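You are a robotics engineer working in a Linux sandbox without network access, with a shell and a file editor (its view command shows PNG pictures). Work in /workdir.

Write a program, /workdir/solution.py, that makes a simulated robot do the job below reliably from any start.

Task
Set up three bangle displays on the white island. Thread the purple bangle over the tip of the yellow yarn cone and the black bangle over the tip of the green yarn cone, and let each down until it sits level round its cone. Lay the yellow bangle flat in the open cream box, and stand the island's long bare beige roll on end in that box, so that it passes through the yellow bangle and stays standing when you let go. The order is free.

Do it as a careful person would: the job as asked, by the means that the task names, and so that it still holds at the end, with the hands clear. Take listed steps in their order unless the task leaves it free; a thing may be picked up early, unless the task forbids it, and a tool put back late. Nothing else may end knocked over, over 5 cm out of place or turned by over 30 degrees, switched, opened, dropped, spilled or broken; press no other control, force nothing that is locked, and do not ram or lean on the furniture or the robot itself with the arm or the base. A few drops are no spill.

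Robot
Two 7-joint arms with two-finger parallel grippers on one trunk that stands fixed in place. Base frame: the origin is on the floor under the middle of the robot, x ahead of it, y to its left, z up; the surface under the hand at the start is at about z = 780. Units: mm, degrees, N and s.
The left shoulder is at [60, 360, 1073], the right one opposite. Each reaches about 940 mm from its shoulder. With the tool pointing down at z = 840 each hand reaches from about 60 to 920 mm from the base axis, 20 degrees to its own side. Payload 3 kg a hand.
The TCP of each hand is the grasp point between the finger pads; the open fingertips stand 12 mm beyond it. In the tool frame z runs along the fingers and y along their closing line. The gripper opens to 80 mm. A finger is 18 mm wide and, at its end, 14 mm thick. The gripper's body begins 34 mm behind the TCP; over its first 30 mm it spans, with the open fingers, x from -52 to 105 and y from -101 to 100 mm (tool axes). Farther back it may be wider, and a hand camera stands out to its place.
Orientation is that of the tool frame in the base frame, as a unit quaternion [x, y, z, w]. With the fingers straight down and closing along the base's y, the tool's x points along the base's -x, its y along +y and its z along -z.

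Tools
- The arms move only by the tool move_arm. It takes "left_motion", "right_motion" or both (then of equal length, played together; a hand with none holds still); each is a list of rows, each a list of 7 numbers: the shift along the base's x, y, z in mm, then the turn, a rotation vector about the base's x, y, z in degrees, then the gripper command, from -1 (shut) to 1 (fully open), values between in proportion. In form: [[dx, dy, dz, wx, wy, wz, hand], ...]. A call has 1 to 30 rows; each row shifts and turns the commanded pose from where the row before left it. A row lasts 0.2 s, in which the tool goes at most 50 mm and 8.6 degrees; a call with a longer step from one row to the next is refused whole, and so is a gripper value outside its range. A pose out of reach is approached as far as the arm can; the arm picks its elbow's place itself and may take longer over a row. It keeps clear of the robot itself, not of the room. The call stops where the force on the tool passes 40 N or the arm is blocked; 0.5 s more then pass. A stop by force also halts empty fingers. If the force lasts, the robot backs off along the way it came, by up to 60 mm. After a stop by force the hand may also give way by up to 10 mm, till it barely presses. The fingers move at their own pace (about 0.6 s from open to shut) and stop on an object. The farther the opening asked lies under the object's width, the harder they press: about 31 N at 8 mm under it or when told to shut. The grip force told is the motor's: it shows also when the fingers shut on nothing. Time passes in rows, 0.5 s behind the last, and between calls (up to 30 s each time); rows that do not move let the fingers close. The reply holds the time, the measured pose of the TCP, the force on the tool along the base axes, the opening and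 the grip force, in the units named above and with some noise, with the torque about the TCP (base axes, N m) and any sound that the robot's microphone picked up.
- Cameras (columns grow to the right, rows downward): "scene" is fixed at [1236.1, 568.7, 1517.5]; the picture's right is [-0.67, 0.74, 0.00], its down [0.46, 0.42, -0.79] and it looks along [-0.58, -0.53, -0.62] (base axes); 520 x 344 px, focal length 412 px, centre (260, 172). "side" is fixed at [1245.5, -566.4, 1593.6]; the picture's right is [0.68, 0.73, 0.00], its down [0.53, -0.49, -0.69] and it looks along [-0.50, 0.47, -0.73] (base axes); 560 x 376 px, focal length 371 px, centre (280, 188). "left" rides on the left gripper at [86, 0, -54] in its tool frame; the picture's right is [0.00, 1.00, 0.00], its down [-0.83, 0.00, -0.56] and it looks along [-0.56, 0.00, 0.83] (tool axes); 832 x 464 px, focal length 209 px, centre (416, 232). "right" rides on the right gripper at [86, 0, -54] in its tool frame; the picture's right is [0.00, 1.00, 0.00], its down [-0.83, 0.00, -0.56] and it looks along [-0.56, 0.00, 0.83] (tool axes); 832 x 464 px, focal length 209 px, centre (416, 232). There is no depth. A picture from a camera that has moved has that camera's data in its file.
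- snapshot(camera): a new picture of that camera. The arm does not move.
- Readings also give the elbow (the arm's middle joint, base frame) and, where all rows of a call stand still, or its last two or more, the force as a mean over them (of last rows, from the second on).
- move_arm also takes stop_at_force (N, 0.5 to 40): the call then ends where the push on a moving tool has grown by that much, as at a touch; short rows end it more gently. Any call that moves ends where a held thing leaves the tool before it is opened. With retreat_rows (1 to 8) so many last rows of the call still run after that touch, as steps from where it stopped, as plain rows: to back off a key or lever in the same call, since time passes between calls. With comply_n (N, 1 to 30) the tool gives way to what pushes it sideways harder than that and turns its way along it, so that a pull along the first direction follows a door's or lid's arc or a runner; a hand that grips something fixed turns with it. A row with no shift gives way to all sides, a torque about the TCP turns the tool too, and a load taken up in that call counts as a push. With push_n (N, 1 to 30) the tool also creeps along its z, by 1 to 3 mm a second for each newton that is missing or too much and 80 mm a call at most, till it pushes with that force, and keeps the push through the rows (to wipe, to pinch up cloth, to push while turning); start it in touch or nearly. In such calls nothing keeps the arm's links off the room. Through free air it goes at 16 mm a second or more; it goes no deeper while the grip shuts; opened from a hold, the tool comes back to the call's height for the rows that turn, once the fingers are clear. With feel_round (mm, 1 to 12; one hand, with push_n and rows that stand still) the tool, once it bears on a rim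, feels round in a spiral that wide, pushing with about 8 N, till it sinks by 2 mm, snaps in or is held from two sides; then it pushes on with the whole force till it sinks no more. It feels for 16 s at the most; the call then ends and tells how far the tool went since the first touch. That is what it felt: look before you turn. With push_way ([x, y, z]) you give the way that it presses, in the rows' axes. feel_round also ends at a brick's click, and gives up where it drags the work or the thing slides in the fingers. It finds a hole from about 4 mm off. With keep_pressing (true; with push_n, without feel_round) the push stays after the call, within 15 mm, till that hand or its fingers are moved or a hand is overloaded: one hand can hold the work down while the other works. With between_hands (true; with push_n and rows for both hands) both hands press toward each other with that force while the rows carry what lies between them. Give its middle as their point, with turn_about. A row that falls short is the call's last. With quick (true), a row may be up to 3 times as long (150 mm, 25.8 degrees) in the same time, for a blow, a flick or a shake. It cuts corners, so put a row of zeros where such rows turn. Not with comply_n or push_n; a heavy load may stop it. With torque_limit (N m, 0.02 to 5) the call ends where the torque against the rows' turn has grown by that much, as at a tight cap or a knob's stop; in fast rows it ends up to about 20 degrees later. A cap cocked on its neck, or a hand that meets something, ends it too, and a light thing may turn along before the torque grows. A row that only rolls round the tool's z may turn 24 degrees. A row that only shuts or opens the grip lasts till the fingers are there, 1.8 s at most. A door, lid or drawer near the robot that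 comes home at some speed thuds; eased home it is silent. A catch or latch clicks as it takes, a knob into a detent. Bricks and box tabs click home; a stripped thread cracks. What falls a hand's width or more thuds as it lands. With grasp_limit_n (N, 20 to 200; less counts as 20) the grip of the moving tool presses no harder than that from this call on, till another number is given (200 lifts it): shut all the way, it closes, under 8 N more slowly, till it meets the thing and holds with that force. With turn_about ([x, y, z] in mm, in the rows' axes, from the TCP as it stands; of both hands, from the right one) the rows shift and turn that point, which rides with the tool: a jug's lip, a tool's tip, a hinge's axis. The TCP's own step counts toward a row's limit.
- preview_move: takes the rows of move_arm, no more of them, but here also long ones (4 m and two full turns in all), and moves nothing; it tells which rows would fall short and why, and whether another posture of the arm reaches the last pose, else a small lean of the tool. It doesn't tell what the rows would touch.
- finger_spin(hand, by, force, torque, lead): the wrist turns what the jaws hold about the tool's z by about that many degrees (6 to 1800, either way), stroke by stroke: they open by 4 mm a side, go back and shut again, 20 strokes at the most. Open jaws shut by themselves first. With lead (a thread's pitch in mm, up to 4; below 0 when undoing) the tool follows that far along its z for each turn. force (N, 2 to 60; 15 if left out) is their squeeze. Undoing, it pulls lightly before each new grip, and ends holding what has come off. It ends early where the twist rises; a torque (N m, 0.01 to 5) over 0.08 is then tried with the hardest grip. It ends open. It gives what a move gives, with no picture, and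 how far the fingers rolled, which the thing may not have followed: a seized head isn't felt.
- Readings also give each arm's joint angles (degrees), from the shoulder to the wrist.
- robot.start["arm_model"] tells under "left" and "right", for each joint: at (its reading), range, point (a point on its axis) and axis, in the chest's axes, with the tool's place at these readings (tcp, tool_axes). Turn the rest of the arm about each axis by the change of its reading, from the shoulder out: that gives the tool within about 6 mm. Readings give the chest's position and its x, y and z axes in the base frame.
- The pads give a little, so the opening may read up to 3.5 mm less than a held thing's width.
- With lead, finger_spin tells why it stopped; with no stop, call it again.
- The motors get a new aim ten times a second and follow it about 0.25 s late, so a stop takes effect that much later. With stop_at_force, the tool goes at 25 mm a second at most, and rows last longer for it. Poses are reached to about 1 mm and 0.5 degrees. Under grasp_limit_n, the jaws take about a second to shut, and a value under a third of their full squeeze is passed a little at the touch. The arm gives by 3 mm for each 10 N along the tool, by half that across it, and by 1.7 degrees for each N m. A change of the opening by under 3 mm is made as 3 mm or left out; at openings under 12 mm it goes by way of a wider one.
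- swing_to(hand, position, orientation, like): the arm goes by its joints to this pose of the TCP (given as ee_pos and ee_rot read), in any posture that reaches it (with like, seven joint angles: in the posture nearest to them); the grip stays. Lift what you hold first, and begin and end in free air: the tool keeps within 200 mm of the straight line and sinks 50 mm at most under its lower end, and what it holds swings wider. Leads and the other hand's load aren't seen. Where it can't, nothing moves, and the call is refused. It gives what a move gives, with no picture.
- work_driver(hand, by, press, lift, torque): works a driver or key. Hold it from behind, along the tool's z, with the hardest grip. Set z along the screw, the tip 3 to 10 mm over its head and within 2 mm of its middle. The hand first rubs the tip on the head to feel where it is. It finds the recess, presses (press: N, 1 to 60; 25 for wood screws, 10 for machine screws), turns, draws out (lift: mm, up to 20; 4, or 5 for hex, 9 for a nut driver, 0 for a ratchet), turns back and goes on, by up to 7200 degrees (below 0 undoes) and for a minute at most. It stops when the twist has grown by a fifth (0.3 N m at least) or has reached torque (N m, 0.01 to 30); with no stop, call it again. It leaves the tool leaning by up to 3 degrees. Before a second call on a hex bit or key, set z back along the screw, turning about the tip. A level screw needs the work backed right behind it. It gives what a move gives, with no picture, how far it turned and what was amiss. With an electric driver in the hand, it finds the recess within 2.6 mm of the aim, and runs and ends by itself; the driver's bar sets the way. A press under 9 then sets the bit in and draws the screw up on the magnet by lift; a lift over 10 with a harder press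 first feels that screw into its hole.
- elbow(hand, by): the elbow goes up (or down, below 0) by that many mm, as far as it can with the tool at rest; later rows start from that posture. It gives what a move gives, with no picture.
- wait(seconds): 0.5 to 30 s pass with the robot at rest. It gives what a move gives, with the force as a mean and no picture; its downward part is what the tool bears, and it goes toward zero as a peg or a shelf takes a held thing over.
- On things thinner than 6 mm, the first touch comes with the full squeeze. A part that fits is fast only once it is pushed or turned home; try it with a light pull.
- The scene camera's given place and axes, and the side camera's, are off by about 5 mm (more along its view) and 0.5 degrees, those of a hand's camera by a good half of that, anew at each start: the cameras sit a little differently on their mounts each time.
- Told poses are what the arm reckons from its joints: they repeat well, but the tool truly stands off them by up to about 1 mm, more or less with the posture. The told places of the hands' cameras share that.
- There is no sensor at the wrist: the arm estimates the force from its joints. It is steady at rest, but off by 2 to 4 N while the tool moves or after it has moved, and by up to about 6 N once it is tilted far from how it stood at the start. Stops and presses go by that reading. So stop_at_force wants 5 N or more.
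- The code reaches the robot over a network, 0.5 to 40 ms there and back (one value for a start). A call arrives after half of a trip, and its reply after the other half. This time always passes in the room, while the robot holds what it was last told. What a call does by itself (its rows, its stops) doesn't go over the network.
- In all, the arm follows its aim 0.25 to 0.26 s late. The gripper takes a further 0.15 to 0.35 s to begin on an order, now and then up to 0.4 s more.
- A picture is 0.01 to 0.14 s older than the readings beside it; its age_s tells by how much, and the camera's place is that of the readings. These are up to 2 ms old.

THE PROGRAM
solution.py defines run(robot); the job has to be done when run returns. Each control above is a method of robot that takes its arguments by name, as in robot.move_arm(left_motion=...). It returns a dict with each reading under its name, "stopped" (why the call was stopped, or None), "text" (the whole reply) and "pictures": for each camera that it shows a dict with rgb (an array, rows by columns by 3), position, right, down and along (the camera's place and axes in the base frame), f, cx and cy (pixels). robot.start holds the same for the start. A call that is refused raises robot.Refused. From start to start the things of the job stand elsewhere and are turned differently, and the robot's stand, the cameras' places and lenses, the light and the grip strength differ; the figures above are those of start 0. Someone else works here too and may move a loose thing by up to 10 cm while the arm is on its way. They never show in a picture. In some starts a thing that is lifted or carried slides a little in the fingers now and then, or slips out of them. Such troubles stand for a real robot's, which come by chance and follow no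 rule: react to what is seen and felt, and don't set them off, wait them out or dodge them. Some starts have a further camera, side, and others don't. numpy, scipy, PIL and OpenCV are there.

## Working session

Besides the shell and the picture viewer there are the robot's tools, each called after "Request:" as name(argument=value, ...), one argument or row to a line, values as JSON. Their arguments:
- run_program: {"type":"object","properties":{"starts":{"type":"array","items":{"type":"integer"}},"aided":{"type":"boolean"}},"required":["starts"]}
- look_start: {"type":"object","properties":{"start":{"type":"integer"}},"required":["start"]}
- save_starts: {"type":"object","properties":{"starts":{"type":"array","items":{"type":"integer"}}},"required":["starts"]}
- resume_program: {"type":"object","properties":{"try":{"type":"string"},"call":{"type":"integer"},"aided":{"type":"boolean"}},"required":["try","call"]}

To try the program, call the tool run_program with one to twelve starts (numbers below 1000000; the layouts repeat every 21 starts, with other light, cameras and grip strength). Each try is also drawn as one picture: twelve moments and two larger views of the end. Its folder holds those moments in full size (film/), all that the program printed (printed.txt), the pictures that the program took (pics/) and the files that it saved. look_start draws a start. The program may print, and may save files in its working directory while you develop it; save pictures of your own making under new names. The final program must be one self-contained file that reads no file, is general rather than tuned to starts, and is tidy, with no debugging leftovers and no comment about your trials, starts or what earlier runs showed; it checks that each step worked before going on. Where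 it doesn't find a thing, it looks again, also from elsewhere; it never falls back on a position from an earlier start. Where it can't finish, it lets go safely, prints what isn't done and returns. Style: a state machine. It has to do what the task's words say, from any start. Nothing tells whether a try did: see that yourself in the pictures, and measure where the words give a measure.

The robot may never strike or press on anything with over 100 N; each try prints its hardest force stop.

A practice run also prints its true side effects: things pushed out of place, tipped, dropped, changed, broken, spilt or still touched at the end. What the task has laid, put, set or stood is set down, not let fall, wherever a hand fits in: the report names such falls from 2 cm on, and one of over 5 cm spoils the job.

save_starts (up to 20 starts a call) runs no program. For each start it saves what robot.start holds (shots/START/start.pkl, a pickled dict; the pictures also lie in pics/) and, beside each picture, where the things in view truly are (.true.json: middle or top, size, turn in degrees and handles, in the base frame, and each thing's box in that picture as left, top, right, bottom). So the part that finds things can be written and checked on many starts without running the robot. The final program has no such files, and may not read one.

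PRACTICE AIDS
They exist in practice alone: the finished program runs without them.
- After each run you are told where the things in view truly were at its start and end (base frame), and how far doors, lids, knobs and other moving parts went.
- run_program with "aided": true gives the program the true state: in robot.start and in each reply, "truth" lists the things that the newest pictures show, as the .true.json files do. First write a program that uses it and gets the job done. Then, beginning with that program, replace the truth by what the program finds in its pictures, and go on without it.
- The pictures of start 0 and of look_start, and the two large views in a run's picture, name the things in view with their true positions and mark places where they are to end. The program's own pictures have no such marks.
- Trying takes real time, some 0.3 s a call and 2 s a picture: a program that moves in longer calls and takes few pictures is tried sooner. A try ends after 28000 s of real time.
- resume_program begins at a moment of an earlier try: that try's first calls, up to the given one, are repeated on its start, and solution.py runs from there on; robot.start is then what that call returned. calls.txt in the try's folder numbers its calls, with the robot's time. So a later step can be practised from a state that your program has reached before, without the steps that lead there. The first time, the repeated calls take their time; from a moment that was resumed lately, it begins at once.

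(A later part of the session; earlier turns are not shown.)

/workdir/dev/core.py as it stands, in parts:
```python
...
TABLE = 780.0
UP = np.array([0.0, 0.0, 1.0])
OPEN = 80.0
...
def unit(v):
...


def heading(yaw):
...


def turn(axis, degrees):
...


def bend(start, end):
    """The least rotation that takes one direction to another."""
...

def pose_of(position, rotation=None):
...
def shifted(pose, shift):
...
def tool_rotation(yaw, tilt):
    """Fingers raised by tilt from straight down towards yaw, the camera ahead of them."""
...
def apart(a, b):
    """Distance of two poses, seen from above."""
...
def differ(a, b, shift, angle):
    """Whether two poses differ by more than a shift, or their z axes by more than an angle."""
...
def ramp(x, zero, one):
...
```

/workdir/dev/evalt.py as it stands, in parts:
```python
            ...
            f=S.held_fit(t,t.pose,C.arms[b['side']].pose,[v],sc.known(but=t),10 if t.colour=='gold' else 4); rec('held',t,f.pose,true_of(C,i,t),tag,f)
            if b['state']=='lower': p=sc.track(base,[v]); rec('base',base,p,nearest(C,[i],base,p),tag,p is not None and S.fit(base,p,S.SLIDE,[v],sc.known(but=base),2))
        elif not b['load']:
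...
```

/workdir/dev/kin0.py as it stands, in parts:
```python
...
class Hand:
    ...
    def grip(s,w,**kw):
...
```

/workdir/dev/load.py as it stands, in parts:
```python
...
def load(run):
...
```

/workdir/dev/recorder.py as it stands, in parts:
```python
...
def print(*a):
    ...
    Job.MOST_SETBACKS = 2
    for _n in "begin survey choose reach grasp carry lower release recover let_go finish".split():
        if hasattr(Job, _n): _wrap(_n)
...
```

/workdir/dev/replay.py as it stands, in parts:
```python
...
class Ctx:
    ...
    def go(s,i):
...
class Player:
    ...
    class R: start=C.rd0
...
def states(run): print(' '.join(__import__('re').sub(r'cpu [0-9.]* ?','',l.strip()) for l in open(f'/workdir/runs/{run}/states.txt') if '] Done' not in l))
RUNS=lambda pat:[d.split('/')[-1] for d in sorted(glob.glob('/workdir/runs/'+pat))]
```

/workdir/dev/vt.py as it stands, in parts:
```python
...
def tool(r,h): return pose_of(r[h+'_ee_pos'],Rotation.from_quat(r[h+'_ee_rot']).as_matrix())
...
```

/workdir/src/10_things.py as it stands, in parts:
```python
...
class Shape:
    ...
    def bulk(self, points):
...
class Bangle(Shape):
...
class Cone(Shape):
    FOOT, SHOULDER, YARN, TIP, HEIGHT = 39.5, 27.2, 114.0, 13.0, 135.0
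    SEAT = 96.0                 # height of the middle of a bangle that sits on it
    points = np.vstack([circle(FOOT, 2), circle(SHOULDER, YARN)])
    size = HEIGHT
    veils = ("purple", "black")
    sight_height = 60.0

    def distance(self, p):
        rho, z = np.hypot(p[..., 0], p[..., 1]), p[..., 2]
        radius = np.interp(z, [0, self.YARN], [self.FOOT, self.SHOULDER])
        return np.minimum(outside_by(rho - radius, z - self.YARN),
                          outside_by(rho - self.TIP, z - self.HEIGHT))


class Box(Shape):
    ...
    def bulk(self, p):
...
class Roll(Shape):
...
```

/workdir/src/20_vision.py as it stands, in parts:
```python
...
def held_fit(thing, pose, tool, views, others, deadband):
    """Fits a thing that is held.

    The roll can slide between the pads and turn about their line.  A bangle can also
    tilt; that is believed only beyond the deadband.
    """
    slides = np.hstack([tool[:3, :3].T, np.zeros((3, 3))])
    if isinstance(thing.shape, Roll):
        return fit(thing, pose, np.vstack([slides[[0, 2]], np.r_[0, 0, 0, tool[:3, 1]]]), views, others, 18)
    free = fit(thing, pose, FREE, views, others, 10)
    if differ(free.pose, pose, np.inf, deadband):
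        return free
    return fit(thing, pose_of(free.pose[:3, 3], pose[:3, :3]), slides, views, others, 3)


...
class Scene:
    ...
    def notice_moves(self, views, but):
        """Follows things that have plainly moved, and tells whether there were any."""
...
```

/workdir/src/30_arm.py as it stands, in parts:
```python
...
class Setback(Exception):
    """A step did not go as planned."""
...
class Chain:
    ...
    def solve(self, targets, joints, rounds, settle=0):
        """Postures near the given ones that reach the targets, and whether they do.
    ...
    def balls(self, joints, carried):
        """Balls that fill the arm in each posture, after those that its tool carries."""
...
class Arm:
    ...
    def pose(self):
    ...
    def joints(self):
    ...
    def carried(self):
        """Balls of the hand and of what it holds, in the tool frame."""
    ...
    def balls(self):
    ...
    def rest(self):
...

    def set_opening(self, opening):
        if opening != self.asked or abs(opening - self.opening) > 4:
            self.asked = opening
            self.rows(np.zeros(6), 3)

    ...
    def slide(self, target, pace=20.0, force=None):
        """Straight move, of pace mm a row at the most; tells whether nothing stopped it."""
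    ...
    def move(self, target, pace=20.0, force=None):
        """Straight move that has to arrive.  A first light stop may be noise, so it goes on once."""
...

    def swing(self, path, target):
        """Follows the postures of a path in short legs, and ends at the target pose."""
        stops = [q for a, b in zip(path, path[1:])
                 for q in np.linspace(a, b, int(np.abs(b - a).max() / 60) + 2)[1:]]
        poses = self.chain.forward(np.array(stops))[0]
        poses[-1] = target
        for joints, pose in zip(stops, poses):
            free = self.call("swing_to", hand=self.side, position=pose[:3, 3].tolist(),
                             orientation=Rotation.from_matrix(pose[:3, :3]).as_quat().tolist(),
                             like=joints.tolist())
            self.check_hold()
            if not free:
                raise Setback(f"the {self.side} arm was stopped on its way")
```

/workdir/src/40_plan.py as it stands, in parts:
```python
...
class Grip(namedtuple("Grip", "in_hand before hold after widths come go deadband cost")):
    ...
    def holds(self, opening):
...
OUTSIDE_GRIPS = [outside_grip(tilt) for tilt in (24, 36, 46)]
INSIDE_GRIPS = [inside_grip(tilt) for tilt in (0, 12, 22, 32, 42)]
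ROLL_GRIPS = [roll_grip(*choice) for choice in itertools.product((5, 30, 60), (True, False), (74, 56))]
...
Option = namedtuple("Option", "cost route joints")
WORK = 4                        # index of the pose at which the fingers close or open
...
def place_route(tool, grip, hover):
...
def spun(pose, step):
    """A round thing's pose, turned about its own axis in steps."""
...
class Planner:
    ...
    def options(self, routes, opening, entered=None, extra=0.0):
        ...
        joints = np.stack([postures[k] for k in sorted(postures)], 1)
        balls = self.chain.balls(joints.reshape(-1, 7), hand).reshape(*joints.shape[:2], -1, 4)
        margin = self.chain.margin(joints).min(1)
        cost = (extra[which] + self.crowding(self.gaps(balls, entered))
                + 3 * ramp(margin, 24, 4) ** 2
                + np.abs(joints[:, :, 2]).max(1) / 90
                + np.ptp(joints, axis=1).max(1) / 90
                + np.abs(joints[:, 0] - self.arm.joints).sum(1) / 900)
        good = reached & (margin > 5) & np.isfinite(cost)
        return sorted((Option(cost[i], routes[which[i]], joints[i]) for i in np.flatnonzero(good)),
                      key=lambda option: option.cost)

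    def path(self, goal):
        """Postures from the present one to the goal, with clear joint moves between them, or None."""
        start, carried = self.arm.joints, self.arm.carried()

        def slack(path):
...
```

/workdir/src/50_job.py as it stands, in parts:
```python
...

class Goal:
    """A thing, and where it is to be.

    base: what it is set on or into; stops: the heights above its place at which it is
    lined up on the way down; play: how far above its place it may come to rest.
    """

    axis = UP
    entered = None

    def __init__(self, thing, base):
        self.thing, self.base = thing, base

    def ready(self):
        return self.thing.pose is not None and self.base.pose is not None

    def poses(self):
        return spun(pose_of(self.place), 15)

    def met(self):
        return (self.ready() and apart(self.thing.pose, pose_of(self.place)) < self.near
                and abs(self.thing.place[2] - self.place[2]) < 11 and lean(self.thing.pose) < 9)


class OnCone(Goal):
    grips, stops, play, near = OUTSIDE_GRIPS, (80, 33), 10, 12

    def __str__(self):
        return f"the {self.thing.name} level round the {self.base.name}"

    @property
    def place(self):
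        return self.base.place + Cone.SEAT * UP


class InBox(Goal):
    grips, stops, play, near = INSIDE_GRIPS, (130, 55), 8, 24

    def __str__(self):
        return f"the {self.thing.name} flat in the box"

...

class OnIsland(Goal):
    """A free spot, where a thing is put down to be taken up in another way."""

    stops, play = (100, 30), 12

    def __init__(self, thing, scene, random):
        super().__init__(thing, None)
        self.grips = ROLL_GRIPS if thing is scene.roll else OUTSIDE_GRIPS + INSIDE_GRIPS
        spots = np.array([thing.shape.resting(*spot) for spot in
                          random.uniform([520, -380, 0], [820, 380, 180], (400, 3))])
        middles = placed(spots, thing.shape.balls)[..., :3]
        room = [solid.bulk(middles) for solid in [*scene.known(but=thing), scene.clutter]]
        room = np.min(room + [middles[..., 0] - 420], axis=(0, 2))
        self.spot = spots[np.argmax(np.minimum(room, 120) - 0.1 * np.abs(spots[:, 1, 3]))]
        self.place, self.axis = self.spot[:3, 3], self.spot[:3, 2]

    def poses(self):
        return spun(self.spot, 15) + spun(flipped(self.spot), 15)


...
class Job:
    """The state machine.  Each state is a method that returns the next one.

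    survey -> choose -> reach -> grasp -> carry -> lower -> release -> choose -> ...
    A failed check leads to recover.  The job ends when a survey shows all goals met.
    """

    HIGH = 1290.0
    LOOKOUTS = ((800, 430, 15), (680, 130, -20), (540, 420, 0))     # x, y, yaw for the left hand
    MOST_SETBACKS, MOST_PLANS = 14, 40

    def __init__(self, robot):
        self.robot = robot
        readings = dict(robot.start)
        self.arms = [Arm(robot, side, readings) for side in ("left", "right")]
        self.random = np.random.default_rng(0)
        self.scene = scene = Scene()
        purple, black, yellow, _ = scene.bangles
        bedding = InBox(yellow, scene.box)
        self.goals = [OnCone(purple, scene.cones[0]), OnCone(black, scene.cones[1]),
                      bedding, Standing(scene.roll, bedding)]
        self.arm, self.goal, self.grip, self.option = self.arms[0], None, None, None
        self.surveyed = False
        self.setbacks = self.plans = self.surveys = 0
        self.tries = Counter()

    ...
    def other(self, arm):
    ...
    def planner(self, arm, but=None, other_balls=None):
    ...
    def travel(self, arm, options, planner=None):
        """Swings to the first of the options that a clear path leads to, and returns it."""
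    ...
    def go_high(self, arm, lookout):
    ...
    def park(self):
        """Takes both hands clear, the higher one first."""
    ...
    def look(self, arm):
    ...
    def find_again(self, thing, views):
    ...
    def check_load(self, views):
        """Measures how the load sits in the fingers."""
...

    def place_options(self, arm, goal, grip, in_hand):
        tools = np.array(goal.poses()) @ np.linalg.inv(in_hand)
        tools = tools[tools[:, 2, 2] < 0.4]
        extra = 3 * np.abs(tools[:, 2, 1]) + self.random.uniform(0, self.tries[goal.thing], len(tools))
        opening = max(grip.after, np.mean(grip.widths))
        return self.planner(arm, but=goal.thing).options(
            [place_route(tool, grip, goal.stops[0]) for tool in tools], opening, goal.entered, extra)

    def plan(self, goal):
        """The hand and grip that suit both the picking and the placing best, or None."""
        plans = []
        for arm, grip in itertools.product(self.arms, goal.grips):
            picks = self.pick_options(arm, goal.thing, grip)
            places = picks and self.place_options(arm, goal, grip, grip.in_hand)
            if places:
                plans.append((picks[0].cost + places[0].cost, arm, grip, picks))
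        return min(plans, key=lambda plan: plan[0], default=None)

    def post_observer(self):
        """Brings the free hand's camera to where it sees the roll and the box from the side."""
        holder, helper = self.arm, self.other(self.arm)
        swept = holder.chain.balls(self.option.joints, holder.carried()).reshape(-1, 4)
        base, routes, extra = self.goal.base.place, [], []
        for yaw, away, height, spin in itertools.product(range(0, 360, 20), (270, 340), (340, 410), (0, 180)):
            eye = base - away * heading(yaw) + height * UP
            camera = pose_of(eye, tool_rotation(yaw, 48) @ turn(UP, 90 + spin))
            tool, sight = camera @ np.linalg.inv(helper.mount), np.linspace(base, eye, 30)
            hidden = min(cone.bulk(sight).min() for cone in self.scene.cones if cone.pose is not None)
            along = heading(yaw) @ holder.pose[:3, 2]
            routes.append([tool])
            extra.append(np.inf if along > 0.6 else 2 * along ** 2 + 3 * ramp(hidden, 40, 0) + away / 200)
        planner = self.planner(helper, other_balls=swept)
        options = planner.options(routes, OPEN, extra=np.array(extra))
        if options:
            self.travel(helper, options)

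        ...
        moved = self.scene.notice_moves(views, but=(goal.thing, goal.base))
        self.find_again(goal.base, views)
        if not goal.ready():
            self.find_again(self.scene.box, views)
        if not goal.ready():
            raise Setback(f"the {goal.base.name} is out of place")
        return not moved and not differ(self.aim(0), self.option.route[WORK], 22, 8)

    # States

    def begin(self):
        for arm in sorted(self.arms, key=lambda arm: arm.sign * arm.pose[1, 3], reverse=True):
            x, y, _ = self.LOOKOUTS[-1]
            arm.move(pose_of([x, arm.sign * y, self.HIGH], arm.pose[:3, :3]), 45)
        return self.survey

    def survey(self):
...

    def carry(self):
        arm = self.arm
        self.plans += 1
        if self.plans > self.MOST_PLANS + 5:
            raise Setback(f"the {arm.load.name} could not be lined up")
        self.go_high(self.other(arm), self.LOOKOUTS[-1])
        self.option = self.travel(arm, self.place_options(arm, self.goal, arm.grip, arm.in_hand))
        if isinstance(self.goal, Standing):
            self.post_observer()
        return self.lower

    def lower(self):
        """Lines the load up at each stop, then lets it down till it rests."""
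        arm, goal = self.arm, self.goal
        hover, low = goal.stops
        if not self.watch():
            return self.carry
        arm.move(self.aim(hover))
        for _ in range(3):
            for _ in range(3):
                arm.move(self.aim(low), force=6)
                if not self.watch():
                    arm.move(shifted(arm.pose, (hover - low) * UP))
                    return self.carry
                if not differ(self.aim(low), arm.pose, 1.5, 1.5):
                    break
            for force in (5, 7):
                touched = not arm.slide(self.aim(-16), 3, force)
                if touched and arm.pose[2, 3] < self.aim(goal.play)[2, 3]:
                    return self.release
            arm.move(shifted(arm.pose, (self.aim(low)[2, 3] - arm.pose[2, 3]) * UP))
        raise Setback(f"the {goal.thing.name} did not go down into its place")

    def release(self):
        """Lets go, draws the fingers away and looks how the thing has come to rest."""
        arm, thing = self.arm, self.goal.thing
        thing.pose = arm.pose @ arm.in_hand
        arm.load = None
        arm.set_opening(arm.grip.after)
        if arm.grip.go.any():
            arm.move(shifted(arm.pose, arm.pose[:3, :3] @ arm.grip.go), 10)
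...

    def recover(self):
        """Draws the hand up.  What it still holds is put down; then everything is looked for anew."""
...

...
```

```bash
cd /workdir && python3 - <<'E'
p='src/20_vision.py'; s=open(p).read()
s=s.replace('''    The roll can slide between the pads and turn about their line.  A bangle can also
    tilt; that is believed only beyond the deadband.
''','''    The roll's sides show how it has slid out of the fingers or turned about their line.
    A bangle is free in all ways, but a tilt is believed only beyond the deadband.
''')
s=s.replace("np.vstack([slides[[0, 2]], np.r_[0, 0, 0, tool[:3, 1]]])","np.vstack([slides[2], np.r_[0, 0, 0, tool[:3, 1]]])")
open(p,'w').write(s)
p='src/10_things.py'; s=open(p).read()
s=s.replace("SEAT = 96.0 ","SEAT = 97.0 ")
open(p,'w').write(s)

p='src/30_arm.py'; s=open(p).read()
s=s.replace('''    def set_opening(''','''    def reaches(self, pose):
        return self.chain.solve(pose[None], self.joints[None], 12)[1][0]

    def set_opening(''')
s=s.replace('''    def swing(self''','''    def press_down(self, target):
        """Goes down towards a pose till a light push takes the hand no farther."""
        for _ in range(4):
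            height = self.pose[2, 3]
            self.slide(target, 3, 5)
            if self.pose[2, 3] > height - 2.5:
                return

    def swing(self''')
open(p,'w').write(s)

p='src/40_plan.py'; s=open(p).read()
s=s.replace('''        good = reached & (margin > 5) & np.isfinite(cost)
        return sorted((Option(cost[i], routes[which[i]], joints[i]) for i in np.flatnonzero(good)),
                      key=lambda option: option.cost)
''','''        good = reached & (margin > 5) & np.isfinite(cost)
        distinct = {}
        for i in np.argsort(cost):
            if good[i]:
                distinct.setdefault((which[i], *np.round(joints[i, 0, 4:] / 60)),
                                    Option(cost[i], routes[which[i]], joints[i]))
        return list(distinct.values())
''')
open(p,'w').write(s)

p='src/50_job.py'; s=open(p).read()
a=s.index('class Goal:'); b=s.index('class OnIsland')
s=s[:a]+'''class Goal:
    """A thing, and where it is to be.

    base: what it is set on or into; stops: the heights above its place at which it is
    lined up on the way down; near, level: by how much it may end aside and tilted.
    """

    PLAY = 12.0                 # by how much it may end too high or too low
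    axis = UP
    entered = None

    def __init__(self, thing, base):
        self.thing, self.base = thing, base

    def ready(self):
        return self.thing.pose is not None and (not self.base or self.base.pose is not None)

    def poses(self):
        """The poses in which the thing may be let go."""
        return spun(pose_of(self.place), 15)

    def met(self, drop=0.0):
        return (self.ready() and apart(self.thing.pose, pose_of(self.place)) < self.near
                and abs(self.thing.place[2] - self.place[2]) < self.PLAY + drop
                and abs(self.thing.pose[:3, 2] @ self.axis) > np.cos(np.radians(self.level)))


class OnCone(Goal):
    grips, stops, near, level = OUTSIDE_GRIPS, (80, 33), 12, 11

    def __str__(self):
        return f"the {self.thing.name} level round the {self.base.name}"

    @property
    def place(self):
        return self.base.place + Cone.SEAT * UP


class InBox(Goal):
    grips, stops, near, level = INSIDE_GRIPS, (130, 55), 24, 14

    def __str__(self):
        return f"the {self.thing.name} flat in the box"

    @property
    def entered(self):
        return self.base

    @property
    def place(self):
        return self.base.place + (Box.WALL + Bangle.HALF) * UP

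    def poses(self):
        """A hand that has to lean far meets the rim just before the bangle meets the floor."""
        return [shifted(pose, drop * UP) for drop in (0, 6, 12) for pose in super().poses()]


class Standing(Goal):
    grips, stops, near, level = ROLL_GRIPS, (75, 30), 20, 4

    def __init__(self, thing, bedding):
        super().__init__(thing, bedding.thing)
        self.bedding = bedding

    def __str__(self):
        return f"the roll on end in the box, through the {self.base.name}"

    def ready(self):
        return super().ready() and self.bedding.met()

    @property
    def place(self):
        return np.r_[self.base.place[:2], TABLE + Box.WALL + Roll.HALF]


'''+s[b:]
s=s.replace("    stops, play = (100, 30), 12\n","    stops, near, level = (100, 30), 30, 30\n")
s=s.replace('''    survey -> choose -> reach -> grasp -> carry -> lower -> release -> choose -> ...''','''    survey -> choose -> reach -> grasp -> carry -> line_up -> lower -> release -> choose ...''')
s=s.replace('''        self.arm, self.goal, self.grip, self.option = self.arms[0], None, None, None
        self.surveyed = False
        self.setbacks = self.plans = self.surveys = 0
''','''        self.arm = self.watcher = self.arms[0]
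        self.goal = self.grip = self.picks = self.option = None
        self.surveyed = False
        self.drop = 0.0
        self.setbacks = self.plans = self.surveys = self.presses = 0
''')
a=s.index('    def place_options('); b=s.index('    def plan(self')
s=s[:a]+'''    def place_options(self, arm, goal, grip, in_hand):
        poses = np.array(goal.poses())
        tools = poses @ np.linalg.inv(in_hand)
        extra = np.where(tools[:, 2, 2] < 0.4, 3 * np.abs(tools[:, 2, 1]), np.inf)
        extra += 0.25 * (poses[:, 2, 3] - goal.place[2])
        extra += self.random.uniform(0, self.tries[goal.thing], len(tools))
        opening = max(grip.after, np.mean(grip.widths))
        return self.planner(arm, but=goal.thing).options(
            [place_route(tool, grip, goal.stops[0]) for tool in tools], opening, goal.entered, extra)

'''+s[b:]
a=s.index('    def post_observer('); b=s.index('    # States')
s=s[:a]+'''    def watch_options(self, placing):
        """Poses of the free hand from which its camera sees the roll and the box from the side."""
        holder, helper = self.arm, self.other(self.arm)
        swept = holder.chain.balls(placing.joints, holder.carried()).reshape(-1, 4)
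        base, routes, extra = self.goal.base.place, [], []
        cones = [cone for cone in self.scene.cones if cone.pose is not None]
        for yaw, away, height, spin in itertools.product(range(0, 360, 20), (270, 340), (340, 410), (0, 180)):
            eye = base - away * heading(yaw) + height * UP
            camera = pose_of(eye, tool_rotation(yaw, 48) @ turn(UP, 90 + spin))
            hidden = min((cone.bulk(np.linspace(base, eye, 30)).min() for cone in cones), default=np.inf)
            along = heading(yaw) @ placing.route[WORK][:3, 2]
            routes.append([camera @ np.linalg.inv(helper.mount)])
            extra.append(np.inf if along > 0.6 else 3 * along ** 2 + 3 * ramp(hidden, 40, 0) + away / 200)
        return self.planner(helper, other_balls=swept).options(routes, OPEN, extra=np.array(extra))

    def aim(self, height):
        """The tool pose that holds the load as its goal wants it, at a height above its place."""
        rotation, in_hand = self.option.route[WORK][:3, :3], self.arm.in_hand
        axis = rotation @ in_hand[:3, 2]
        rotation = bend(axis, self.goal.axis * np.sign(self.goal.axis @ axis)) @ rotation
        return pose_of(self.goal.place + (height + self.drop) * UP - rotation @ in_hand[:3, 3], rotation)

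    def watch(self):
        """Looks at the load and at its base.  Tells whether the plan for setting it down holds.

        From the side, distances show less well, so a base stays put unless it has plainly moved.
        """
        goal = self.goal
        if not goal.base:
            return True
        views, before = self.look(self.watcher), goal.base.pose
        self.check_load(views)
        moved = self.scene.notice_moves(views, but=(goal.thing, goal.base))
        self.find_again(goal.base, views)
        if self.watcher is not self.arm and not differ(goal.base.pose, before, 14, 10):
            goal.base.pose = before
        if not goal.ready():
            self.find_again(self.scene.box, views)
        if not goal.ready():
            raise Setback(f"the {goal.base.name} is out of place")
        aim = self.aim(0)
        return not moved and not differ(aim, self.option.route[WORK], 22, 8) and self.arm.reaches(aim)

'''+s[b:]
a=s.index('    def carry('); b=s.index('    def recover(')
s=s[:a]+'''    def carry(self):
        """Takes the load above its place.  The roll hides that from its own hand, so the other watches."""
        arm, goal = self.arm, self.goal
        self.plans += 1
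        if self.plans > self.MOST_PLANS + 5:
            raise Setback(f"the {arm.load.name} could not be lined up")
        self.go_high(self.other(arm), self.LOOKOUTS[-1])
        self.watcher = self.other(arm) if isinstance(goal, Standing) else arm
        options = self.place_options(arm, goal, arm.grip, arm.in_hand)
        if self.watcher is not arm:
            options = sorted(options[:12], key=lambda option: option.cost + min(
                (post.cost for post in self.watch_options(option)), default=np.inf))
        self.option = self.travel(arm, options)
        self.drop = (self.option.route[WORK] @ arm.in_hand)[2, 3] - goal.place[2]
        if self.watcher is not arm:
            self.travel(self.watcher, self.watch_options(self.option))
        return self.line_up

    def line_up(self):
        """Brings the load from stop to stop, and corrects it there by what the camera shows."""
        arm = self.arm
        hover, low = self.goal.stops
        if not self.watch():
            return self.carry
        arm.move(self.aim(hover))
        for _ in range(3):
            arm.move(self.aim(low), force=6)
            if not self.watch():
                arm.move(shifted(arm.pose, (hover - low) * UP))
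                return self.carry
            if not differ(self.aim(low), arm.pose, 1.5, 1.5):
                break
        return self.lower

    def lower(self):
        """Lets the load down till it rests, and checks there that it may be let go."""
        arm, goal = self.arm, self.goal
        arm.press_down(self.aim(-self.drop - 2 * goal.PLAY))
        arm.load.pose = arm.pose @ arm.in_hand
        if goal.base:
            self.check_load(self.look(self.watcher))
        if goal.met(self.drop):
            return self.release
        arm.move(shifted(arm.pose, (self.aim(goal.stops[0])[2, 3] - arm.pose[2, 3]) * UP))
        self.presses += 1
        if self.presses % 3 == 0:
            raise Setback(f"the {goal.thing.name} did not go down into its place")
        return self.line_up

    def release(self):
        """Lets go, draws the fingers away and looks how the thing has come to rest."""
        arm, goal = self.arm, self.goal
        arm.load = None
        arm.set_opening(arm.grip.after)
        if arm.grip.go.any():
            arm.move(shifted(arm.pose, arm.pose[:3, :3] @ arm.grip.go), 10)
        arm.slide(shifted(arm.pose, 100 * UP))
        self.find_again(goal.thing, self.look(self.watcher))
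        self.park()
        return self.choose if goal.met() else self.survey

'''+s[b:]
open(p,'w').write(s)
E
sed -i 's/carry lower release/carry line_up lower release/' dev/recorder.py; sed -i "s/b\['state'\]=='lower'/b['state'] in('lower','line_up')/" dev/evalt.py; dev/build.sh
```

```text
(no output)
```

Request:
run_program(
  starts=[79,80,81,82,83,84,70,74],
  aided=true,
)

```text
start 79: the program ran to its end; ended at 288 s after 202 calls; force stops 0; side effects: none; picture: runs/014_start79/film.png
truly, at the start (base frame, mm): bangle middle [654.0, 241.0, 788.0], turned -11.0 degrees; yarn cone middle [942.0, 298.0, 847.0], turned -62.0 degrees; bangle middle [834.0, -221.0, 788.0], turned 96.0 degrees; yarn cone middle [663.0, -292.0, 847.0], turned 70.0 degrees; bangle middle [552.0, 129.0, 788.0], turned 95.0 degrees; small gift box middle [736.0, 76.0, 802.0], turned -1.0 degrees; bracelet roll middle [470.0, 0.0, 801.0], turned -90.0 degrees; bangle middle [490.0, -300.0, 788.0], turned -90.0 degrees; snap press lever middle [888.0, -490.0, 1100.0], turned to -0.0 degrees (shut 0.0, open 48.0); leather tab middle [730.0, -470.0, 782.0], turned -84.0 degrees; snap press ram middle [890.0, -490.0, 925.0], slid to -0.0 (shut 0.0, open 40.0); leather tab middle [775.0, -470.0, 782.0], turned -90.0 degrees; hat stretcher crank middle [977.0, -245.0, 812.0], turned to 0.0 degrees (shut 0.0, open 360.0); island ribbon drawer middle [616.0, -368.0, 653.0], slid to 0.0 (shut 0.0, open 336.0); earring holder middle [948.0, -110.0, 800.0], turned -100.0 degrees; island bracelet drawer middle [616.0, 458.0, 653.0], slid to 0.0 (shut 0.0, open 336.0)
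truly, at the end (base frame, mm): bangle middle [941.0, 298.0, 876.0], turned 135.0 degrees; yarn cone middle [942.0, 298.0, 847.0], turned -60.0 degrees; bangle middle [663.0, -292.0, 878.0], turned 19.0 degrees; yarn cone middle [663.0, -292.0, 847.0], turned 70.0 degrees; bangle middle [736.0, 75.0, 792.0], turned -162.0 degrees; small gift box middle [736.0, 76.0, 802.0], turned -1.0 degrees; bracelet roll middle [736.0, 76.0, 919.0], turned -42.0 degrees; snap press lever middle [888.0, -490.0, 1100.0], turned to -0.0 degrees (shut 0.0, open 48.0)
truly, parts that move: snap press lever turns from 0 (shut) to 48 (open) degrees: -0 at the start, -0 to -0 on the way, -0 at the end; snap press ram slides from 0 (shut) to 40 (open) mm: -0 at the start, -0 to -0 on the way, -0 at the end; hat stretcher crank turns from 0 (shut) to 360 (open) degrees: 0 at the start, 0 to 0 on the way, 0 at the end; island ribbon drawer slides from 0 (shut) to 336 (open) mm: 0 at the start, 0 to 0 on the way, 0 at the end; island bracelet drawer slides from 0 (shut) to 336 (open) mm: 0 at the start, 0 to 0 on the way, 0 at the end; island shell drawer slides from 0 (shut) to 336 (open) mm: 0 at the start, 0 to 0 on the way, 0 at the end; hat stretcher block slides from -22 (shut) to 0 (open) mm: 0 at the start, 0 to 0 on the way, 0 at the end

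start 80: the program ran to its end; ended at 272 s after 198 calls; force stops 0; side effects: none; picture: runs/014_start80/film.png
truly, at the start (base frame, mm): bangle middle [887.0, 384.0, 788.0], turned 130.0 degrees; yarn cone middle [866.0, 197.0, 847.0], turned -12.0 degrees; bangle middle [752.0, -402.0, 788.0], turned -3.0 degrees; yarn cone middle [715.0, -207.0, 847.0], turned -94.0 degrees; bangle middle [735.0, 99.0, 788.0], turned 106.0 degrees; small gift box middle [837.0, -139.0, 802.0], turned -171.0 degrees; bracelet roll middle [607.0, -156.0, 801.0], turned 96.0 degrees; bangle middle [610.0, -350.0, 788.0], turned -90.0 degrees
truly, at the end (base frame, mm): bangle middle [866.0, 197.0, 878.0], turned 37.0 degrees; yarn cone middle [866.0, 197.0, 847.0], turned -12.0 degrees; bangle middle [715.0, -207.0, 877.0], turned 27.0 degrees; yarn cone middle [715.0, -207.0, 847.0], turned -94.0 degrees; bangle middle [837.0, -139.0, 792.0], turned 105.0 degrees; small gift box middle [837.0, -139.0, 802.0], turned -171.0 degrees; bracelet roll middle [836.0, -141.0, 919.0], turned -94.0 degrees; snap press lever middle [888.0, -540.0, 1100.0], turned to -0.0 degrees (shut 0.0, open 48.0)
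truly, parts that move: snap press lever turns from 0 (shut) to 48 (open) degrees: -0 at the start, -0 to -0 on the way, -0 at the end; snap press ram slides from 0 (shut) to 40 (open) mm: -0 at the start, -0 to -0 on the way, -0 at the end; island bracelet drawer slides from 0 (shut) to 336 (open) mm: 0 at the start, 0 to 0 on the way, 0 at the end; island shell drawer slides from 0 (shut) to 336 (open) mm: 0 at the start, 0 to 0 on the way, 0 at the end; hat stretcher crank turns from 0 (shut) to 360 (open) degrees: 0 at the start, 0 to 0 on the way, 0 at the end; island ribbon drawer slides from 0 (shut) to 336 (open) mm: 0 at the start, 0 to 0 on the way, 0 at the end; hat stretcher block slides from -22 (shut) to 0 (open) mm: 0 at the start, 0 to 0 on the way, 0 at the end

start 81: the program ran to its end; ended at 289 s after 203 calls; force stops 0; side effects: none; picture: runs/014_start81/film.png
truly, at the start (base frame, mm): bangle middle [796.0, 176.0, 788.0], turned 180.0 degrees; yarn cone middle [871.0, -40.0, 847.0], turned -165.0 degrees; bangle middle [868.0, -428.0, 788.0], turned 0.0 degrees; yarn cone middle [660.0, -249.0, 847.0], turned -105.0 degrees; bangle middle [634.0, 279.0, 788.0], turned 158.0 degrees; small gift box middle [723.0, -28.0, 802.0], turned 7.0 degrees; bracelet roll middle [497.0, -245.0, 801.0], turned -81.0 degrees; bangle middle [580.0, -444.0, 788.0], turned -90.0 degrees
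truly, at the end (base frame, mm): bangle middle [870.0, -40.0, 879.0], turned 144.0 degrees; yarn cone middle [871.0, -40.0, 847.0], turned -165.0 degrees; bangle middle [660.0, -250.0, 878.0], turned -21.0 degrees; yarn cone middle [660.0, -250.0, 847.0], turned -105.0 degrees; bangle middle [722.0, -27.0, 792.0], turned -80.0 degrees; small gift box middle [723.0, -28.0, 802.0], turned 7.0 degrees; bracelet roll middle [721.0, -27.0, 919.0], turned 82.0 degrees; snap press lever middle [888.0, -590.0, 1100.0], turned to -0.0 degrees (shut 0.0, open 48.0)
truly, parts that move: snap press lever turns from 0 (shut) to 48 (open) degrees: -0 at the start, -0 to -0 on the way, -0 at the end; snap press ram slides from 0 (shut) to 40 (open) mm: -0 at the start, -0 to -0 on the way, -0 at the end; island bracelet drawer slides from 0 (shut) to 336 (open) mm: 0 at the start, 0 to 0 on the way, 0 at the end; island shell drawer slides from 0 (shut) to 336 (open) mm: 0 at the start, 0 to 0 on the way, 0 at the end; hat stretcher crank turns from 0 (shut) to 360 (open) degrees: 0 at the start, 0 to 0 on the way, 0 at the end; hat stretcher block slides from -22 (shut) to 0 (open) mm: 0 at the start, 0 to 0 on the way, 0 at the end; hat stretcher nut slides from -1 (shut) to 26 (open) mm: 0 at the start, 0 to 0 on the way, 0 at the end

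start 82: the program ran to its end; ended at 306 s after 207 calls; force stops 0; side effects: none; picture: runs/014_start82/film.png
truly, at the start (base frame, mm): bangle middle [521.0, 456.0, 788.0], turned -15.0 degrees; yarn cone middle [766.0, 322.0, 847.0], turned 1.0 degrees; bangle middle [652.0, -331.0, 788.0], turned 1.0 degrees; yarn cone middle [864.0, -137.0, 847.0], turned 69.0 degrees; bangle middle [499.0, 250.0, 788.0], turned 18.0 degrees; small gift box middle [697.0, -30.0, 802.0], turned 142.0 degrees; bracelet roll middle [561.0, -230.0, 801.0], turned -177.0 degrees; bangle middle [501.0, -350.0, 788.0], turned -90.0 degrees
truly, at the end (base frame, mm): bangle middle [766.0, 322.0, 876.0], turned -43.0 degrees; yarn cone middle [766.0, 322.0, 847.0], turned 1.0 degrees; bangle middle [865.0, -137.0, 878.0], turned -138.0 degrees; yarn cone middle [864.0, -137.0, 847.0], turned 68.0 degrees; bangle middle [701.0, -30.0, 792.0], turned -9.0 degrees; small gift box middle [697.0, -30.0, 802.0], turned 142.0 degrees; bracelet roll middle [701.0, -32.0, 919.0], turned -131.0 degrees; snap press lever middle [888.0, -540.0, 1100.0], turned to -0.0 degrees (shut 0.0, open 48.0)
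truly, parts that move: snap press lever turns from 0 (shut) to 48 (open) degrees: -0 at the start, -0 to -0 on the way, -0 at the end; snap press ram slides from 0 (shut) to 40 (open) mm: -0 at the start, -0 to -0 on the way, -0 at the end; island bracelet drawer slides from 0 (shut) to 336 (open) mm: 0 at the start, 0 to 0 on the way, 0 at the end; island shell drawer slides from 0 (shut) to 336 (open) mm: 0 at the start, 0 to 0 on the way, 0 at the end; island ribbon drawer slides from 0 (shut) to 336 (open) mm: 0 at the start, 0 to 0 on the way, 0 at the end; hat stretcher crank turns from 0 (shut) to 360 (open) degrees: 0 at the start, 0 to 0 on the way, 0 at the end

start 83: the program ran to its end; ended at 261 s after 190 calls; force stops 0; side effects: none; picture: runs/014_start83/film.png
truly, at the start (base frame, mm): bangle middle [750.0, 201.0, 788.0], turned 126.0 degrees; yarn cone middle [874.0, 255.0, 847.0], turned -48.0 degrees; bangle middle [642.0, -262.0, 788.0], turned 2.0 degrees; yarn cone middle [788.0, -214.0, 847.0], turned -156.0 degrees; bangle middle [542.0, 348.0, 788.0], turned -146.0 degrees; small gift box middle [662.0, -143.0, 802.0], turned -171.0 degrees; bracelet roll middle [521.0, 46.0, 801.0], turned -77.0 degrees; bangle middle [523.0, -400.0, 788.0], turned -90.0 degrees
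truly, at the end (base frame, mm): bangle middle [875.0, 254.0, 878.0], turned 142.0 degrees; yarn cone middle [875.0, 254.0, 847.0], turned -48.0 degrees; bangle middle [651.0, -269.0, 788.0], turned 28.0 degrees; yarn cone middle [788.0, -214.0, 847.0], turned -156.0 degrees; bangle middle [542.0, 348.0, 788.0], turned -146.0 degrees; small gift box middle [662.0, -143.0, 802.0], turned -171.0 degrees; bracelet roll middle [521.0, 46.0, 801.0], turned -77.0 degrees; snap press lever middle [888.0, -590.0, 1100.0], turned to -0.0 degrees (shut 0.0, open 48.0)
truly, parts that move: snap press lever turns from 0 (shut) to 48 (open) degrees: -0 at the start, -0 to -0 on the way, -0 at the end; snap press ram slides from 0 (shut) to 40 (open) mm: -0 at the start, -0 to -0 on the way, -0 at the end; island bracelet drawer slides from 0 (shut) to 336 (open) mm: 0 at the start, 0 to 0 on the way, 0 at the end; island shell drawer slides from 0 (shut) to 336 (open) mm: 0 at the start, 0 to 0 on the way, 0 at the end; island ribbon drawer slides from 0 (shut) to 336 (open) mm: 0 at the start, 0 to 0 on the way, 0 at the end; hat stretcher crank turns from 0 (shut) to 360 (open) degrees: 0 at the start, 0 to 0 on the way, 0 at the end
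[40] Setback: the purple bangle is not in the left hand.
[117] Setback: the black bangle is not in the right hand.
[160] Setback: the black bangle is not in the right hand.
[190] Not done: the black bangle level round the green cone.
[190] Not done: the yellow bangle flat in the box.
[190] Not done: the roll on end in the box, through the yellow bangle.

start 84: the program ran to its end; ended at 467 s after 324 calls; force stops 0; side effects: none; picture: runs/014_start84/film.png
truly, at the start (base frame, mm): bangle middle [768.0, 373.0, 788.0], turned -121.0 degrees; yarn cone middle [837.0, 61.0, 847.0], turned -102.0 degrees; bangle middle [821.0, -458.0, 788.0], turned 64.0 degrees; yarn cone middle [778.0, -323.0, 847.0], turned 38.0 degrees; bangle middle [518.0, -50.0, 788.0], turned 95.0 degrees; small gift box middle [804.0, -147.0, 802.0], turned 91.0 degrees; bracelet roll middle [637.0, -35.0, 801.0], turned 107.0 degrees; bangle middle [615.0, -400.0, 788.0], turned -90.0 degrees; island bracelet drawer middle [616.0, 358.0, 653.0], slid to 0.0 (shut 0.0, open 336.0)
truly, at the end (base frame, mm): bangle middle [837.0, 60.0, 878.0], turned 173.0 degrees; yarn cone middle [837.0, 60.0, 847.0], turned -102.0 degrees; bangle middle [778.0, -323.0, 877.0], turned -5.0 degrees; yarn cone middle [778.0, -323.0, 847.0], turned 38.0 degrees; bangle middle [804.0, -148.0, 792.0], turned 48.0 degrees; small gift box middle [804.0, -147.0, 802.0], turned 91.0 degrees; bracelet roll middle [800.0, -145.0, 919.0], turned -161.0 degrees; snap press lever middle [888.0, -590.0, 1100.0], turned to -0.0 degrees (shut 0.0, open 48.0)
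truly, parts that move: island bracelet drawer slides from 0 (shut) to 336 (open) mm: 0 at the start, 0 to 0 on the way, 0 at the end; snap press lever turns from 0 (shut) to 48 (open) degrees: -0 at the start, -0 to -0 on the way, -0 at the end; snap press ram slides from 0 (shut) to 40 (open) mm: -0 at the start, -0 to -0 on the way, -0 at the end; island shell drawer slides from 0 (shut) to 336 (open) mm: 0 at the start, 0 to 0 on the way, 0 at the end; hat stretcher crank turns from 0 (shut) to 360 (open) degrees: 0 at the start, 0 to 0 on the way, 0 at the end; hat stretcher block slides from -22 (shut) to 0 (open) mm: 0 at the start, 0 to 0 on the way, 0 at the end; island ribbon drawer slides from 0 (shut) to 336 (open) mm: 0 at the start, 0 to 0 on the way, 0 at the end
[188] Setback: the right hand stopped short of its aim.
[232] Setback: the black bangle is not in the right hand.

start 70: the program ran to its end; ended at 346 s after 242 calls; force stops 0; side effects: none; picture: runs/014_start70/film.png
truly, at the start (base frame, mm): bangle middle [684.0, 97.0, 788.0], turned 71.0 degrees; yarn cone middle [802.0, -144.0, 847.0], turned -164.0 degrees; bangle middle [661.0, -305.0, 788.0], turned 116.0 degrees; yarn cone middle [861.0, -428.0, 847.0], turned 15.0 degrees; bangle middle [612.0, 210.0, 788.0], turned 8.0 degrees; small gift box middle [852.0, 11.0, 802.0], turned -9.0 degrees; bracelet roll middle [565.0, -150.0, 801.0], turned -90.0 degrees; bangle middle [585.0, -450.0, 788.0], turned -90.0 degrees
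truly, at the end (base frame, mm): bangle middle [802.0, -144.0, 878.0], turned -20.0 degrees; yarn cone middle [802.0, -144.0, 847.0], turned -165.0 degrees; bangle middle [861.0, -428.0, 878.0], turned -38.0 degrees; yarn cone middle [861.0, -428.0, 847.0], turned 15.0 degrees; bangle middle [853.0, 10.0, 792.0], turned -88.0 degrees; small gift box middle [853.0, 11.0, 802.0], turned -9.0 degrees; bracelet roll middle [853.0, 11.0, 919.0], turned 145.0 degrees
truly, parts that move: snap press lever turns from 0 (shut) to 48 (open) degrees: -0 at the start, -0 to -0 on the way, -0 at the end; snap press ram slides from 0 (shut) to 40 (open) mm: -0 at the start, -0 to -0 on the way, -0 at the end; island bracelet drawer slides from 0 (shut) to 336 (open) mm: 0 at the start, 0 to 0 on the way, 0 at the end; island shell drawer slides from 0 (shut) to 336 (open) mm: 0 at the start, 0 to 0 on the way, 0 at the end; hat stretcher crank turns from 0 (shut) to 360 (open) degrees: 0 at the start, 0 to 0 on the way, 0 at the end; island ribbon drawer slides from 0 (shut) to 336 (open) mm: 0 at the start, 0 to 0 on the way, 0 at the end; hat stretcher block slides from -22 (shut) to 0 (open) mm: 0 at the start, 0 to 0 on the way, 0 at the end
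[79] Setback: the black bangle is not in the right hand.

start 74: the program ran to its end; ended at 294 s after 207 calls; force stops 0; side effects: none; picture: runs/014_start74/film.png
truly, at the start (base frame, mm): bangle middle [842.0, 312.0, 788.0], turned 100.0 degrees; yarn cone middle [709.0, 173.0, 847.0], turned 179.0 degrees; bangle middle [638.0, -128.0, 788.0], turned -83.0 degrees; yarn cone middle [924.0, -425.0, 847.0], turned 127.0 degrees; bangle middle [542.0, 287.0, 788.0], turned -24.0 degrees; small gift box middle [571.0, -273.0, 802.0], turned 173.0 degrees; bracelet roll middle [471.0, -228.0, 801.0], turned -90.0 degrees; bangle middle [580.0, -430.0, 788.0], turned -90.0 degrees; snap press lever middle [888.0, -590.0, 1100.0], turned to -0.0 degrees (shut 0.0, open 48.0); leather tab middle [730.0, -570.0, 782.0], turned -84.0 degrees; snap press ram middle [890.0, -590.0, 925.0], slid to -0.0 (shut 0.0, open 40.0); leather tab middle [775.0, -570.0, 782.0], turned -90.0 degrees
truly, at the end (base frame, mm): bangle middle [709.0, 173.0, 878.0], turned 112.0 degrees; yarn cone middle [709.0, 173.0, 847.0], turned 179.0 degrees; bangle middle [924.0, -425.0, 876.0], turned -22.0 degrees; yarn cone middle [924.0, -425.0, 847.0], turned 128.0 degrees; bangle middle [570.0, -273.0, 792.0], turned 91.0 degrees; small gift box middle [571.0, -273.0, 802.0], turned 173.0 degrees; bracelet roll middle [572.0, -271.0, 919.0], turned -159.0 degrees; snap press lever middle [888.0, -590.0, 1100.0], turned to -0.0 degrees (shut 0.0, open 48.0)
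truly, parts that move: snap press lever turns from 0 (shut) to 48 (open) degrees: -0 at the start, -0 to -0 on the way, -0 at the end; snap press ram slides from 0 (shut) to 40 (open) mm: -0 at the start, -0 to -0 on the way, -0 at the end; island bracelet drawer slides from 0 (shut) to 336 (open) mm: 0 at the start, 0 to 0 on the way, 0 at the end; island shell drawer slides from 0 (shut) to 336 (open) mm: 0 at the start, 0 to 0 on the way, 0 at the end; hat stretcher crank turns from 0 (shut) to 360 (open) degrees: 0 at the start, 0 to 0 on the way, 0 at the end; hat stretcher block slides from -22 (shut) to 0 (open) mm: 0 at the start, 0 to 0 on the way, 0 at the end; hat stretcher nut slides from -1 (shut) to 26 (open) mm: 0 at the start, 0 to 0 on the way, 0 at the end; island ribbon drawer slides from 0 (shut) to 336 (open) mm: 0 at the start, 0 to 0 on the way, 0 at the end
```

```bash
cd /workdir && cat > /tmp/a.py <<'E'
from replay import *
import re
for run in RUNS('01[1-9]_*'):
    log=pickle.load(open(f'/workdir/runs/{run}/log.pkl','rb')); st=open(f'/workdir/runs/{run}/states.txt').read()
    out=[]
    for m in re.finditer(r'<grasp (\d+)-(\d+)',st):
        a=int(m[1]); n,kw,r=log[a+1]; h='left' if 'left_motion' in kw else 'right'
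        if not 60<r[h+'_gripper_width']<79: continue
        snap=max(k for k in range(a) if log[k][0]=='snapshot'); T=[t for t in log[snap][2]['truth'] if t['name']=='bangle']
        if not T: continue
        p=np.array(r[h+'_ee_pos']); t=min(T,key=lambda t:np.linalg.norm(t['centre']-p)); R=S.Rotation.from_quat(r[h+'_ee_rot']).as_matrix()
        fw=S.unit(R[:,0]*[1,1,0]); d=t['centre']-p; r2=log[a+2][2]
        lost=r2['stopped'] or r2[h+'_gripper_width']<60
        out.append(f"{'LOST' if lost else ''} t{np.degrees(np.arcsin(R[2,0])):.0f} f{d@fw:.1f} s{d@R[:,1]:.1f} z{d[2]:.1f} w{r[h+'_gripper_width']}>{r2[h+'_gripper_width']} F{r[h+'_finger_force']:.0f}"+(f" at+{r2[h+'_ee_pos'][2]-p[2]:.0f}" if lost else ''))
    print(run[1:3],run[-2:],'|'.join(out))
E
dev/py /tmp/a.py; dev/py -c "
from replay import *
states('014_start84')"
```

```text
11 64  t46 f4.3 s-1.3 z-7.9 w72.0>72.0 F32| t46 f3.7 s-1.3 z-8.0 w75.1>75.1 F32
12 65 LOST t46 f4.2 s0.5 z-8.1 w73.2>63.0 F24 at+111| t46 f4.7 s-0.9 z-8.4 w77.1>77.1 F24| t46 f3.8 s0.1 z-8.9 w75.3>75.3 F24
12 66  t46 f4.4 s0.6 z-8.4 w76.0>76.0 F43| t46 f4.3 s0.3 z-7.9 w75.3>75.3 F43
12 67  t46 f4.3 s-0.2 z-9.3 w71.4>71.4 F39|LOST t46 f4.1 s-0.2 z-9.0 w76.4>3.4 F39 at+70| t46 f3.1 s1.0 z-8.2 w71.8>71.8 F39
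12 68  t46 f4.0 s0.1 z-8.4 w77.2>77.2 F30| t46 f4.0 s-0.5 z-8.5 w75.5>75.5 F30
12 69  t46 f4.2 s0.3 z-8.9 w72.4>72.4 F31|LOST t46 f4.1 s-0.7 z-8.8 w76.1>53.7 F31 at+81| t46 f4.2 s-0.6 z-9.1 w77.2>77.2 F31
12 70  t46 f4.5 s0.3 z-9.3 w75.6>75.6 F37| t46 f3.9 s-0.4 z-8.8 w71.4>71.4 F37
13 71  t36 f4.1 s0.5 z-8.7 w71.9>71.9 F38| t46 f4.5 s-0.7 z-8.2 w76.8>76.8 F38
13 72  t46 f5.1 s-0.6 z-8.8 w71.6>71.6 F22| t46 f3.8 s0.1 z-8.7 w74.5>74.5 F22
13 73  t46 f4.7 s-0.2 z-8.5 w72.0>72.0 F24| t46 f3.3 s-0.0 z-8.6 w74.3>74.3 F23
13 74  t46 f4.3 s-0.6 z-8.8 w71.7>71.7 F27|LOST t46 f4.3 s-0.0 z-8.2 w72.8>62.9 F27 at+68| t46 f4.3 s0.7 z-9.1 w76.8>76.8 F27
13 75  t46 f4.8 s-0.3 z-9.4 w71.6>71.6 F34| t46 f3.6 s-0.8 z-8.7 w75.0>75.0 F34
13 76  t46 f4.1 s-0.5 z-8.8 w74.8>74.8 F25| t24 f3.3 s-0.3 z-8.6 w71.5>71.5 F25
13 77  t46 f5.5 s-0.2 z-8.1 w76.4>76.4 F29|LOST t46 f3.4 s0.7 z-9.0 w71.8>38.9 F29 at+87| t46 f3.7 s0.5 z-8.9 w77.0>77.0 F29
13 78  t46 f4.2 s0.1 z-8.9 w74.6>74.6 F27| t46 f4.3 s0.8 z-8.7 w77.2>76.8 F27
14 70  t46 f4.4 s0.3 z-7.5 w76.8>76.8 F37|LOST t46 f4.1 s0.2 z-8.7 w71.8>39.1 F37 at+46| t36 f4.6 s0.4 z-9.0 w71.4>71.4 F37
14 74  t46 f4.0 s-0.6 z-8.5 w72.1>72.1 F27| t46 f4.0 s0.2 z-9.2 w72.1>72.1 F27
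14 79  t46 f4.3 s0.5 z-8.7 w77.0>77.0 F23| t46 f4.5 s-0.9 z-8.9 w77.0>77.0 F23
14 80  t46 f3.5 s0.4 z-9.0 w72.0>72.0 F40| t24 f3.2 s-0.2 z-8.5 w72.9>72.9 F40
14 81  t46 f4.1 s0.1 z-7.9 w71.7>71.7 F29| t46 f4.4 s-0.8 z-8.5 w71.7>71.7 F29
14 82  t46 f4.6 s-0.2 z-8.6 w77.0>77.0 F30| t46 f4.4 s0.5 z-8.6 w74.9>74.9 F29
14 83 LOST t46 f4.2 s-0.4 z-9.1 w71.6>0.0 F33 at+73| t46 f4.1 s0.7 z-9.0 w71.6>71.6 F33|LOST t46 f3.6 s0.1 z-8.4 w77.0>52.4 F32 at+92|LOST t46 f4.6 s1.0 z-8.2 w71.6>0.0 F33 at+64
14 84  t46 f2.9 s-0.1 z-8.4 w71.6>71.6 F26|LOST t46 f4.4 s0.5 z-8.5 w75.2>55.1 F27 at+82|LOST t24 f2.4 s0.1 z-8.5 w77.4>0.0 F26 at+49| t36 f3.4 s-0.5 z-8.2 w77.4>77.0 F26
<begin 0-2 > <survey 2-27 > <choose 27-27 left purple bangle OnCone cost 1.5> <reach 27-39 > <grasp 39-43 > <carry 43-45 cost 1.7> <line_up 45-51 > <lower 51-55 > <release 55-62 > <choose 62-62 right yellow bangle InBox cost 1.0> <reach 62-70 > <grasp 70-74 > <carry 74-76 cost 3.0> <line_up 76-85 > <lower 85-89 > <release 89-96 > <choose 96-96 right roll Standing cost 0.4> <reach 96-106 > <grasp 106-108 > <carry 108-117 cost 1.1> <line_up 117-123 > <lower 123-127 > <release 127-140 > <choose 140-140 right black bangle OnIsland cost 2.6> <reach 140-150 > <grasp 150-154 > <carry 154-158 cost 0.8> <line_up 158-160 > <lower 160-162 > <release 162-172 > <choose 172-172 right black bangle OnCone cost 1.9> <reach 172-186 > <grasp 186-188 > [188] Setback: the right hand stopped short of its aim. <recover 188-196 > <survey 196-219 > <choose 219-219 right black bangle OnCone cost 1.9> <reach 219-230 > <grasp 230-232 > [232] Setback: the black bangle is not in the right hand. <recover 232-236 > <survey 236-260 > <choose 260-260 right black bangle OnCone cost 2.0> <reach 260-271 > <grasp 271-275 > <carry 275-281 cost 3.1> <line_up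 281-287 > <lower 287-291 > <release 291-302 > <choose 302-302 right black bangle OnCone cost 2.0> <survey 302-324 > <choose 324-324 right black bangle OnCone cost 2.0>
```

```bash
cd /workdir && cat > dev/moves.py <<'E'
from replay import *
import re
for run in RUNS(sys.argv[1]):
    log=pickle.load(open(f'/workdir/runs/{run}/log.pkl','rb')); st=open(f'/workdir/runs/{run}/states.txt').read()
    seq=re.findall(r'<(\w+) (\d+)-(\d+)',st); out=[]
    for a,b in zip(seq,seq[1:]):
        if (a[0],b[0]) in(('reach','choose'),('line_up','carry'),('lower','carry'),('lower','line_up'),('release','survey')): out.append(f'{a[0]}>{b[0]}@{a[2]}')
    last={}
    for i,(n,k,r) in enumerate(log):
        if n=='snapshot':
            for name,p in r['belief']['poses'].items():
                if p is not None:
                    if name in last and name!=r['belief']['load'] and np.linalg.norm(last[name][:2]-p[:2,3])>15 and last[name][2]<805 and p[2,3]<805: out.append(f"{name} {(p[:2,3]-last[name][:2]).round()}@{i}")
                    last[name]=p[:3,3]
    if out: print(run[1:3],run.split('start')[1],'; '.join(out))
E
dev/py dev/moves.py '01[1-9]_*'
```

```text
12 65 purple bangle [ -8. -32.]@79
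12 66 lower>carry@117; cream box [28. 68.]@120
12 69 reach>choose@146; yellow bangle [-2. 71.]@149
13 77 reach>choose@115; black bangle [ 12. -78.]@118
14 79 release>survey@180
14 81 reach>choose@107; yellow bangle [-64. -18.]@111
14 82 reach>choose@109; yellow bangle [ 98. -12.]@113
14 84 black bangle [-200.  457.]@166
```

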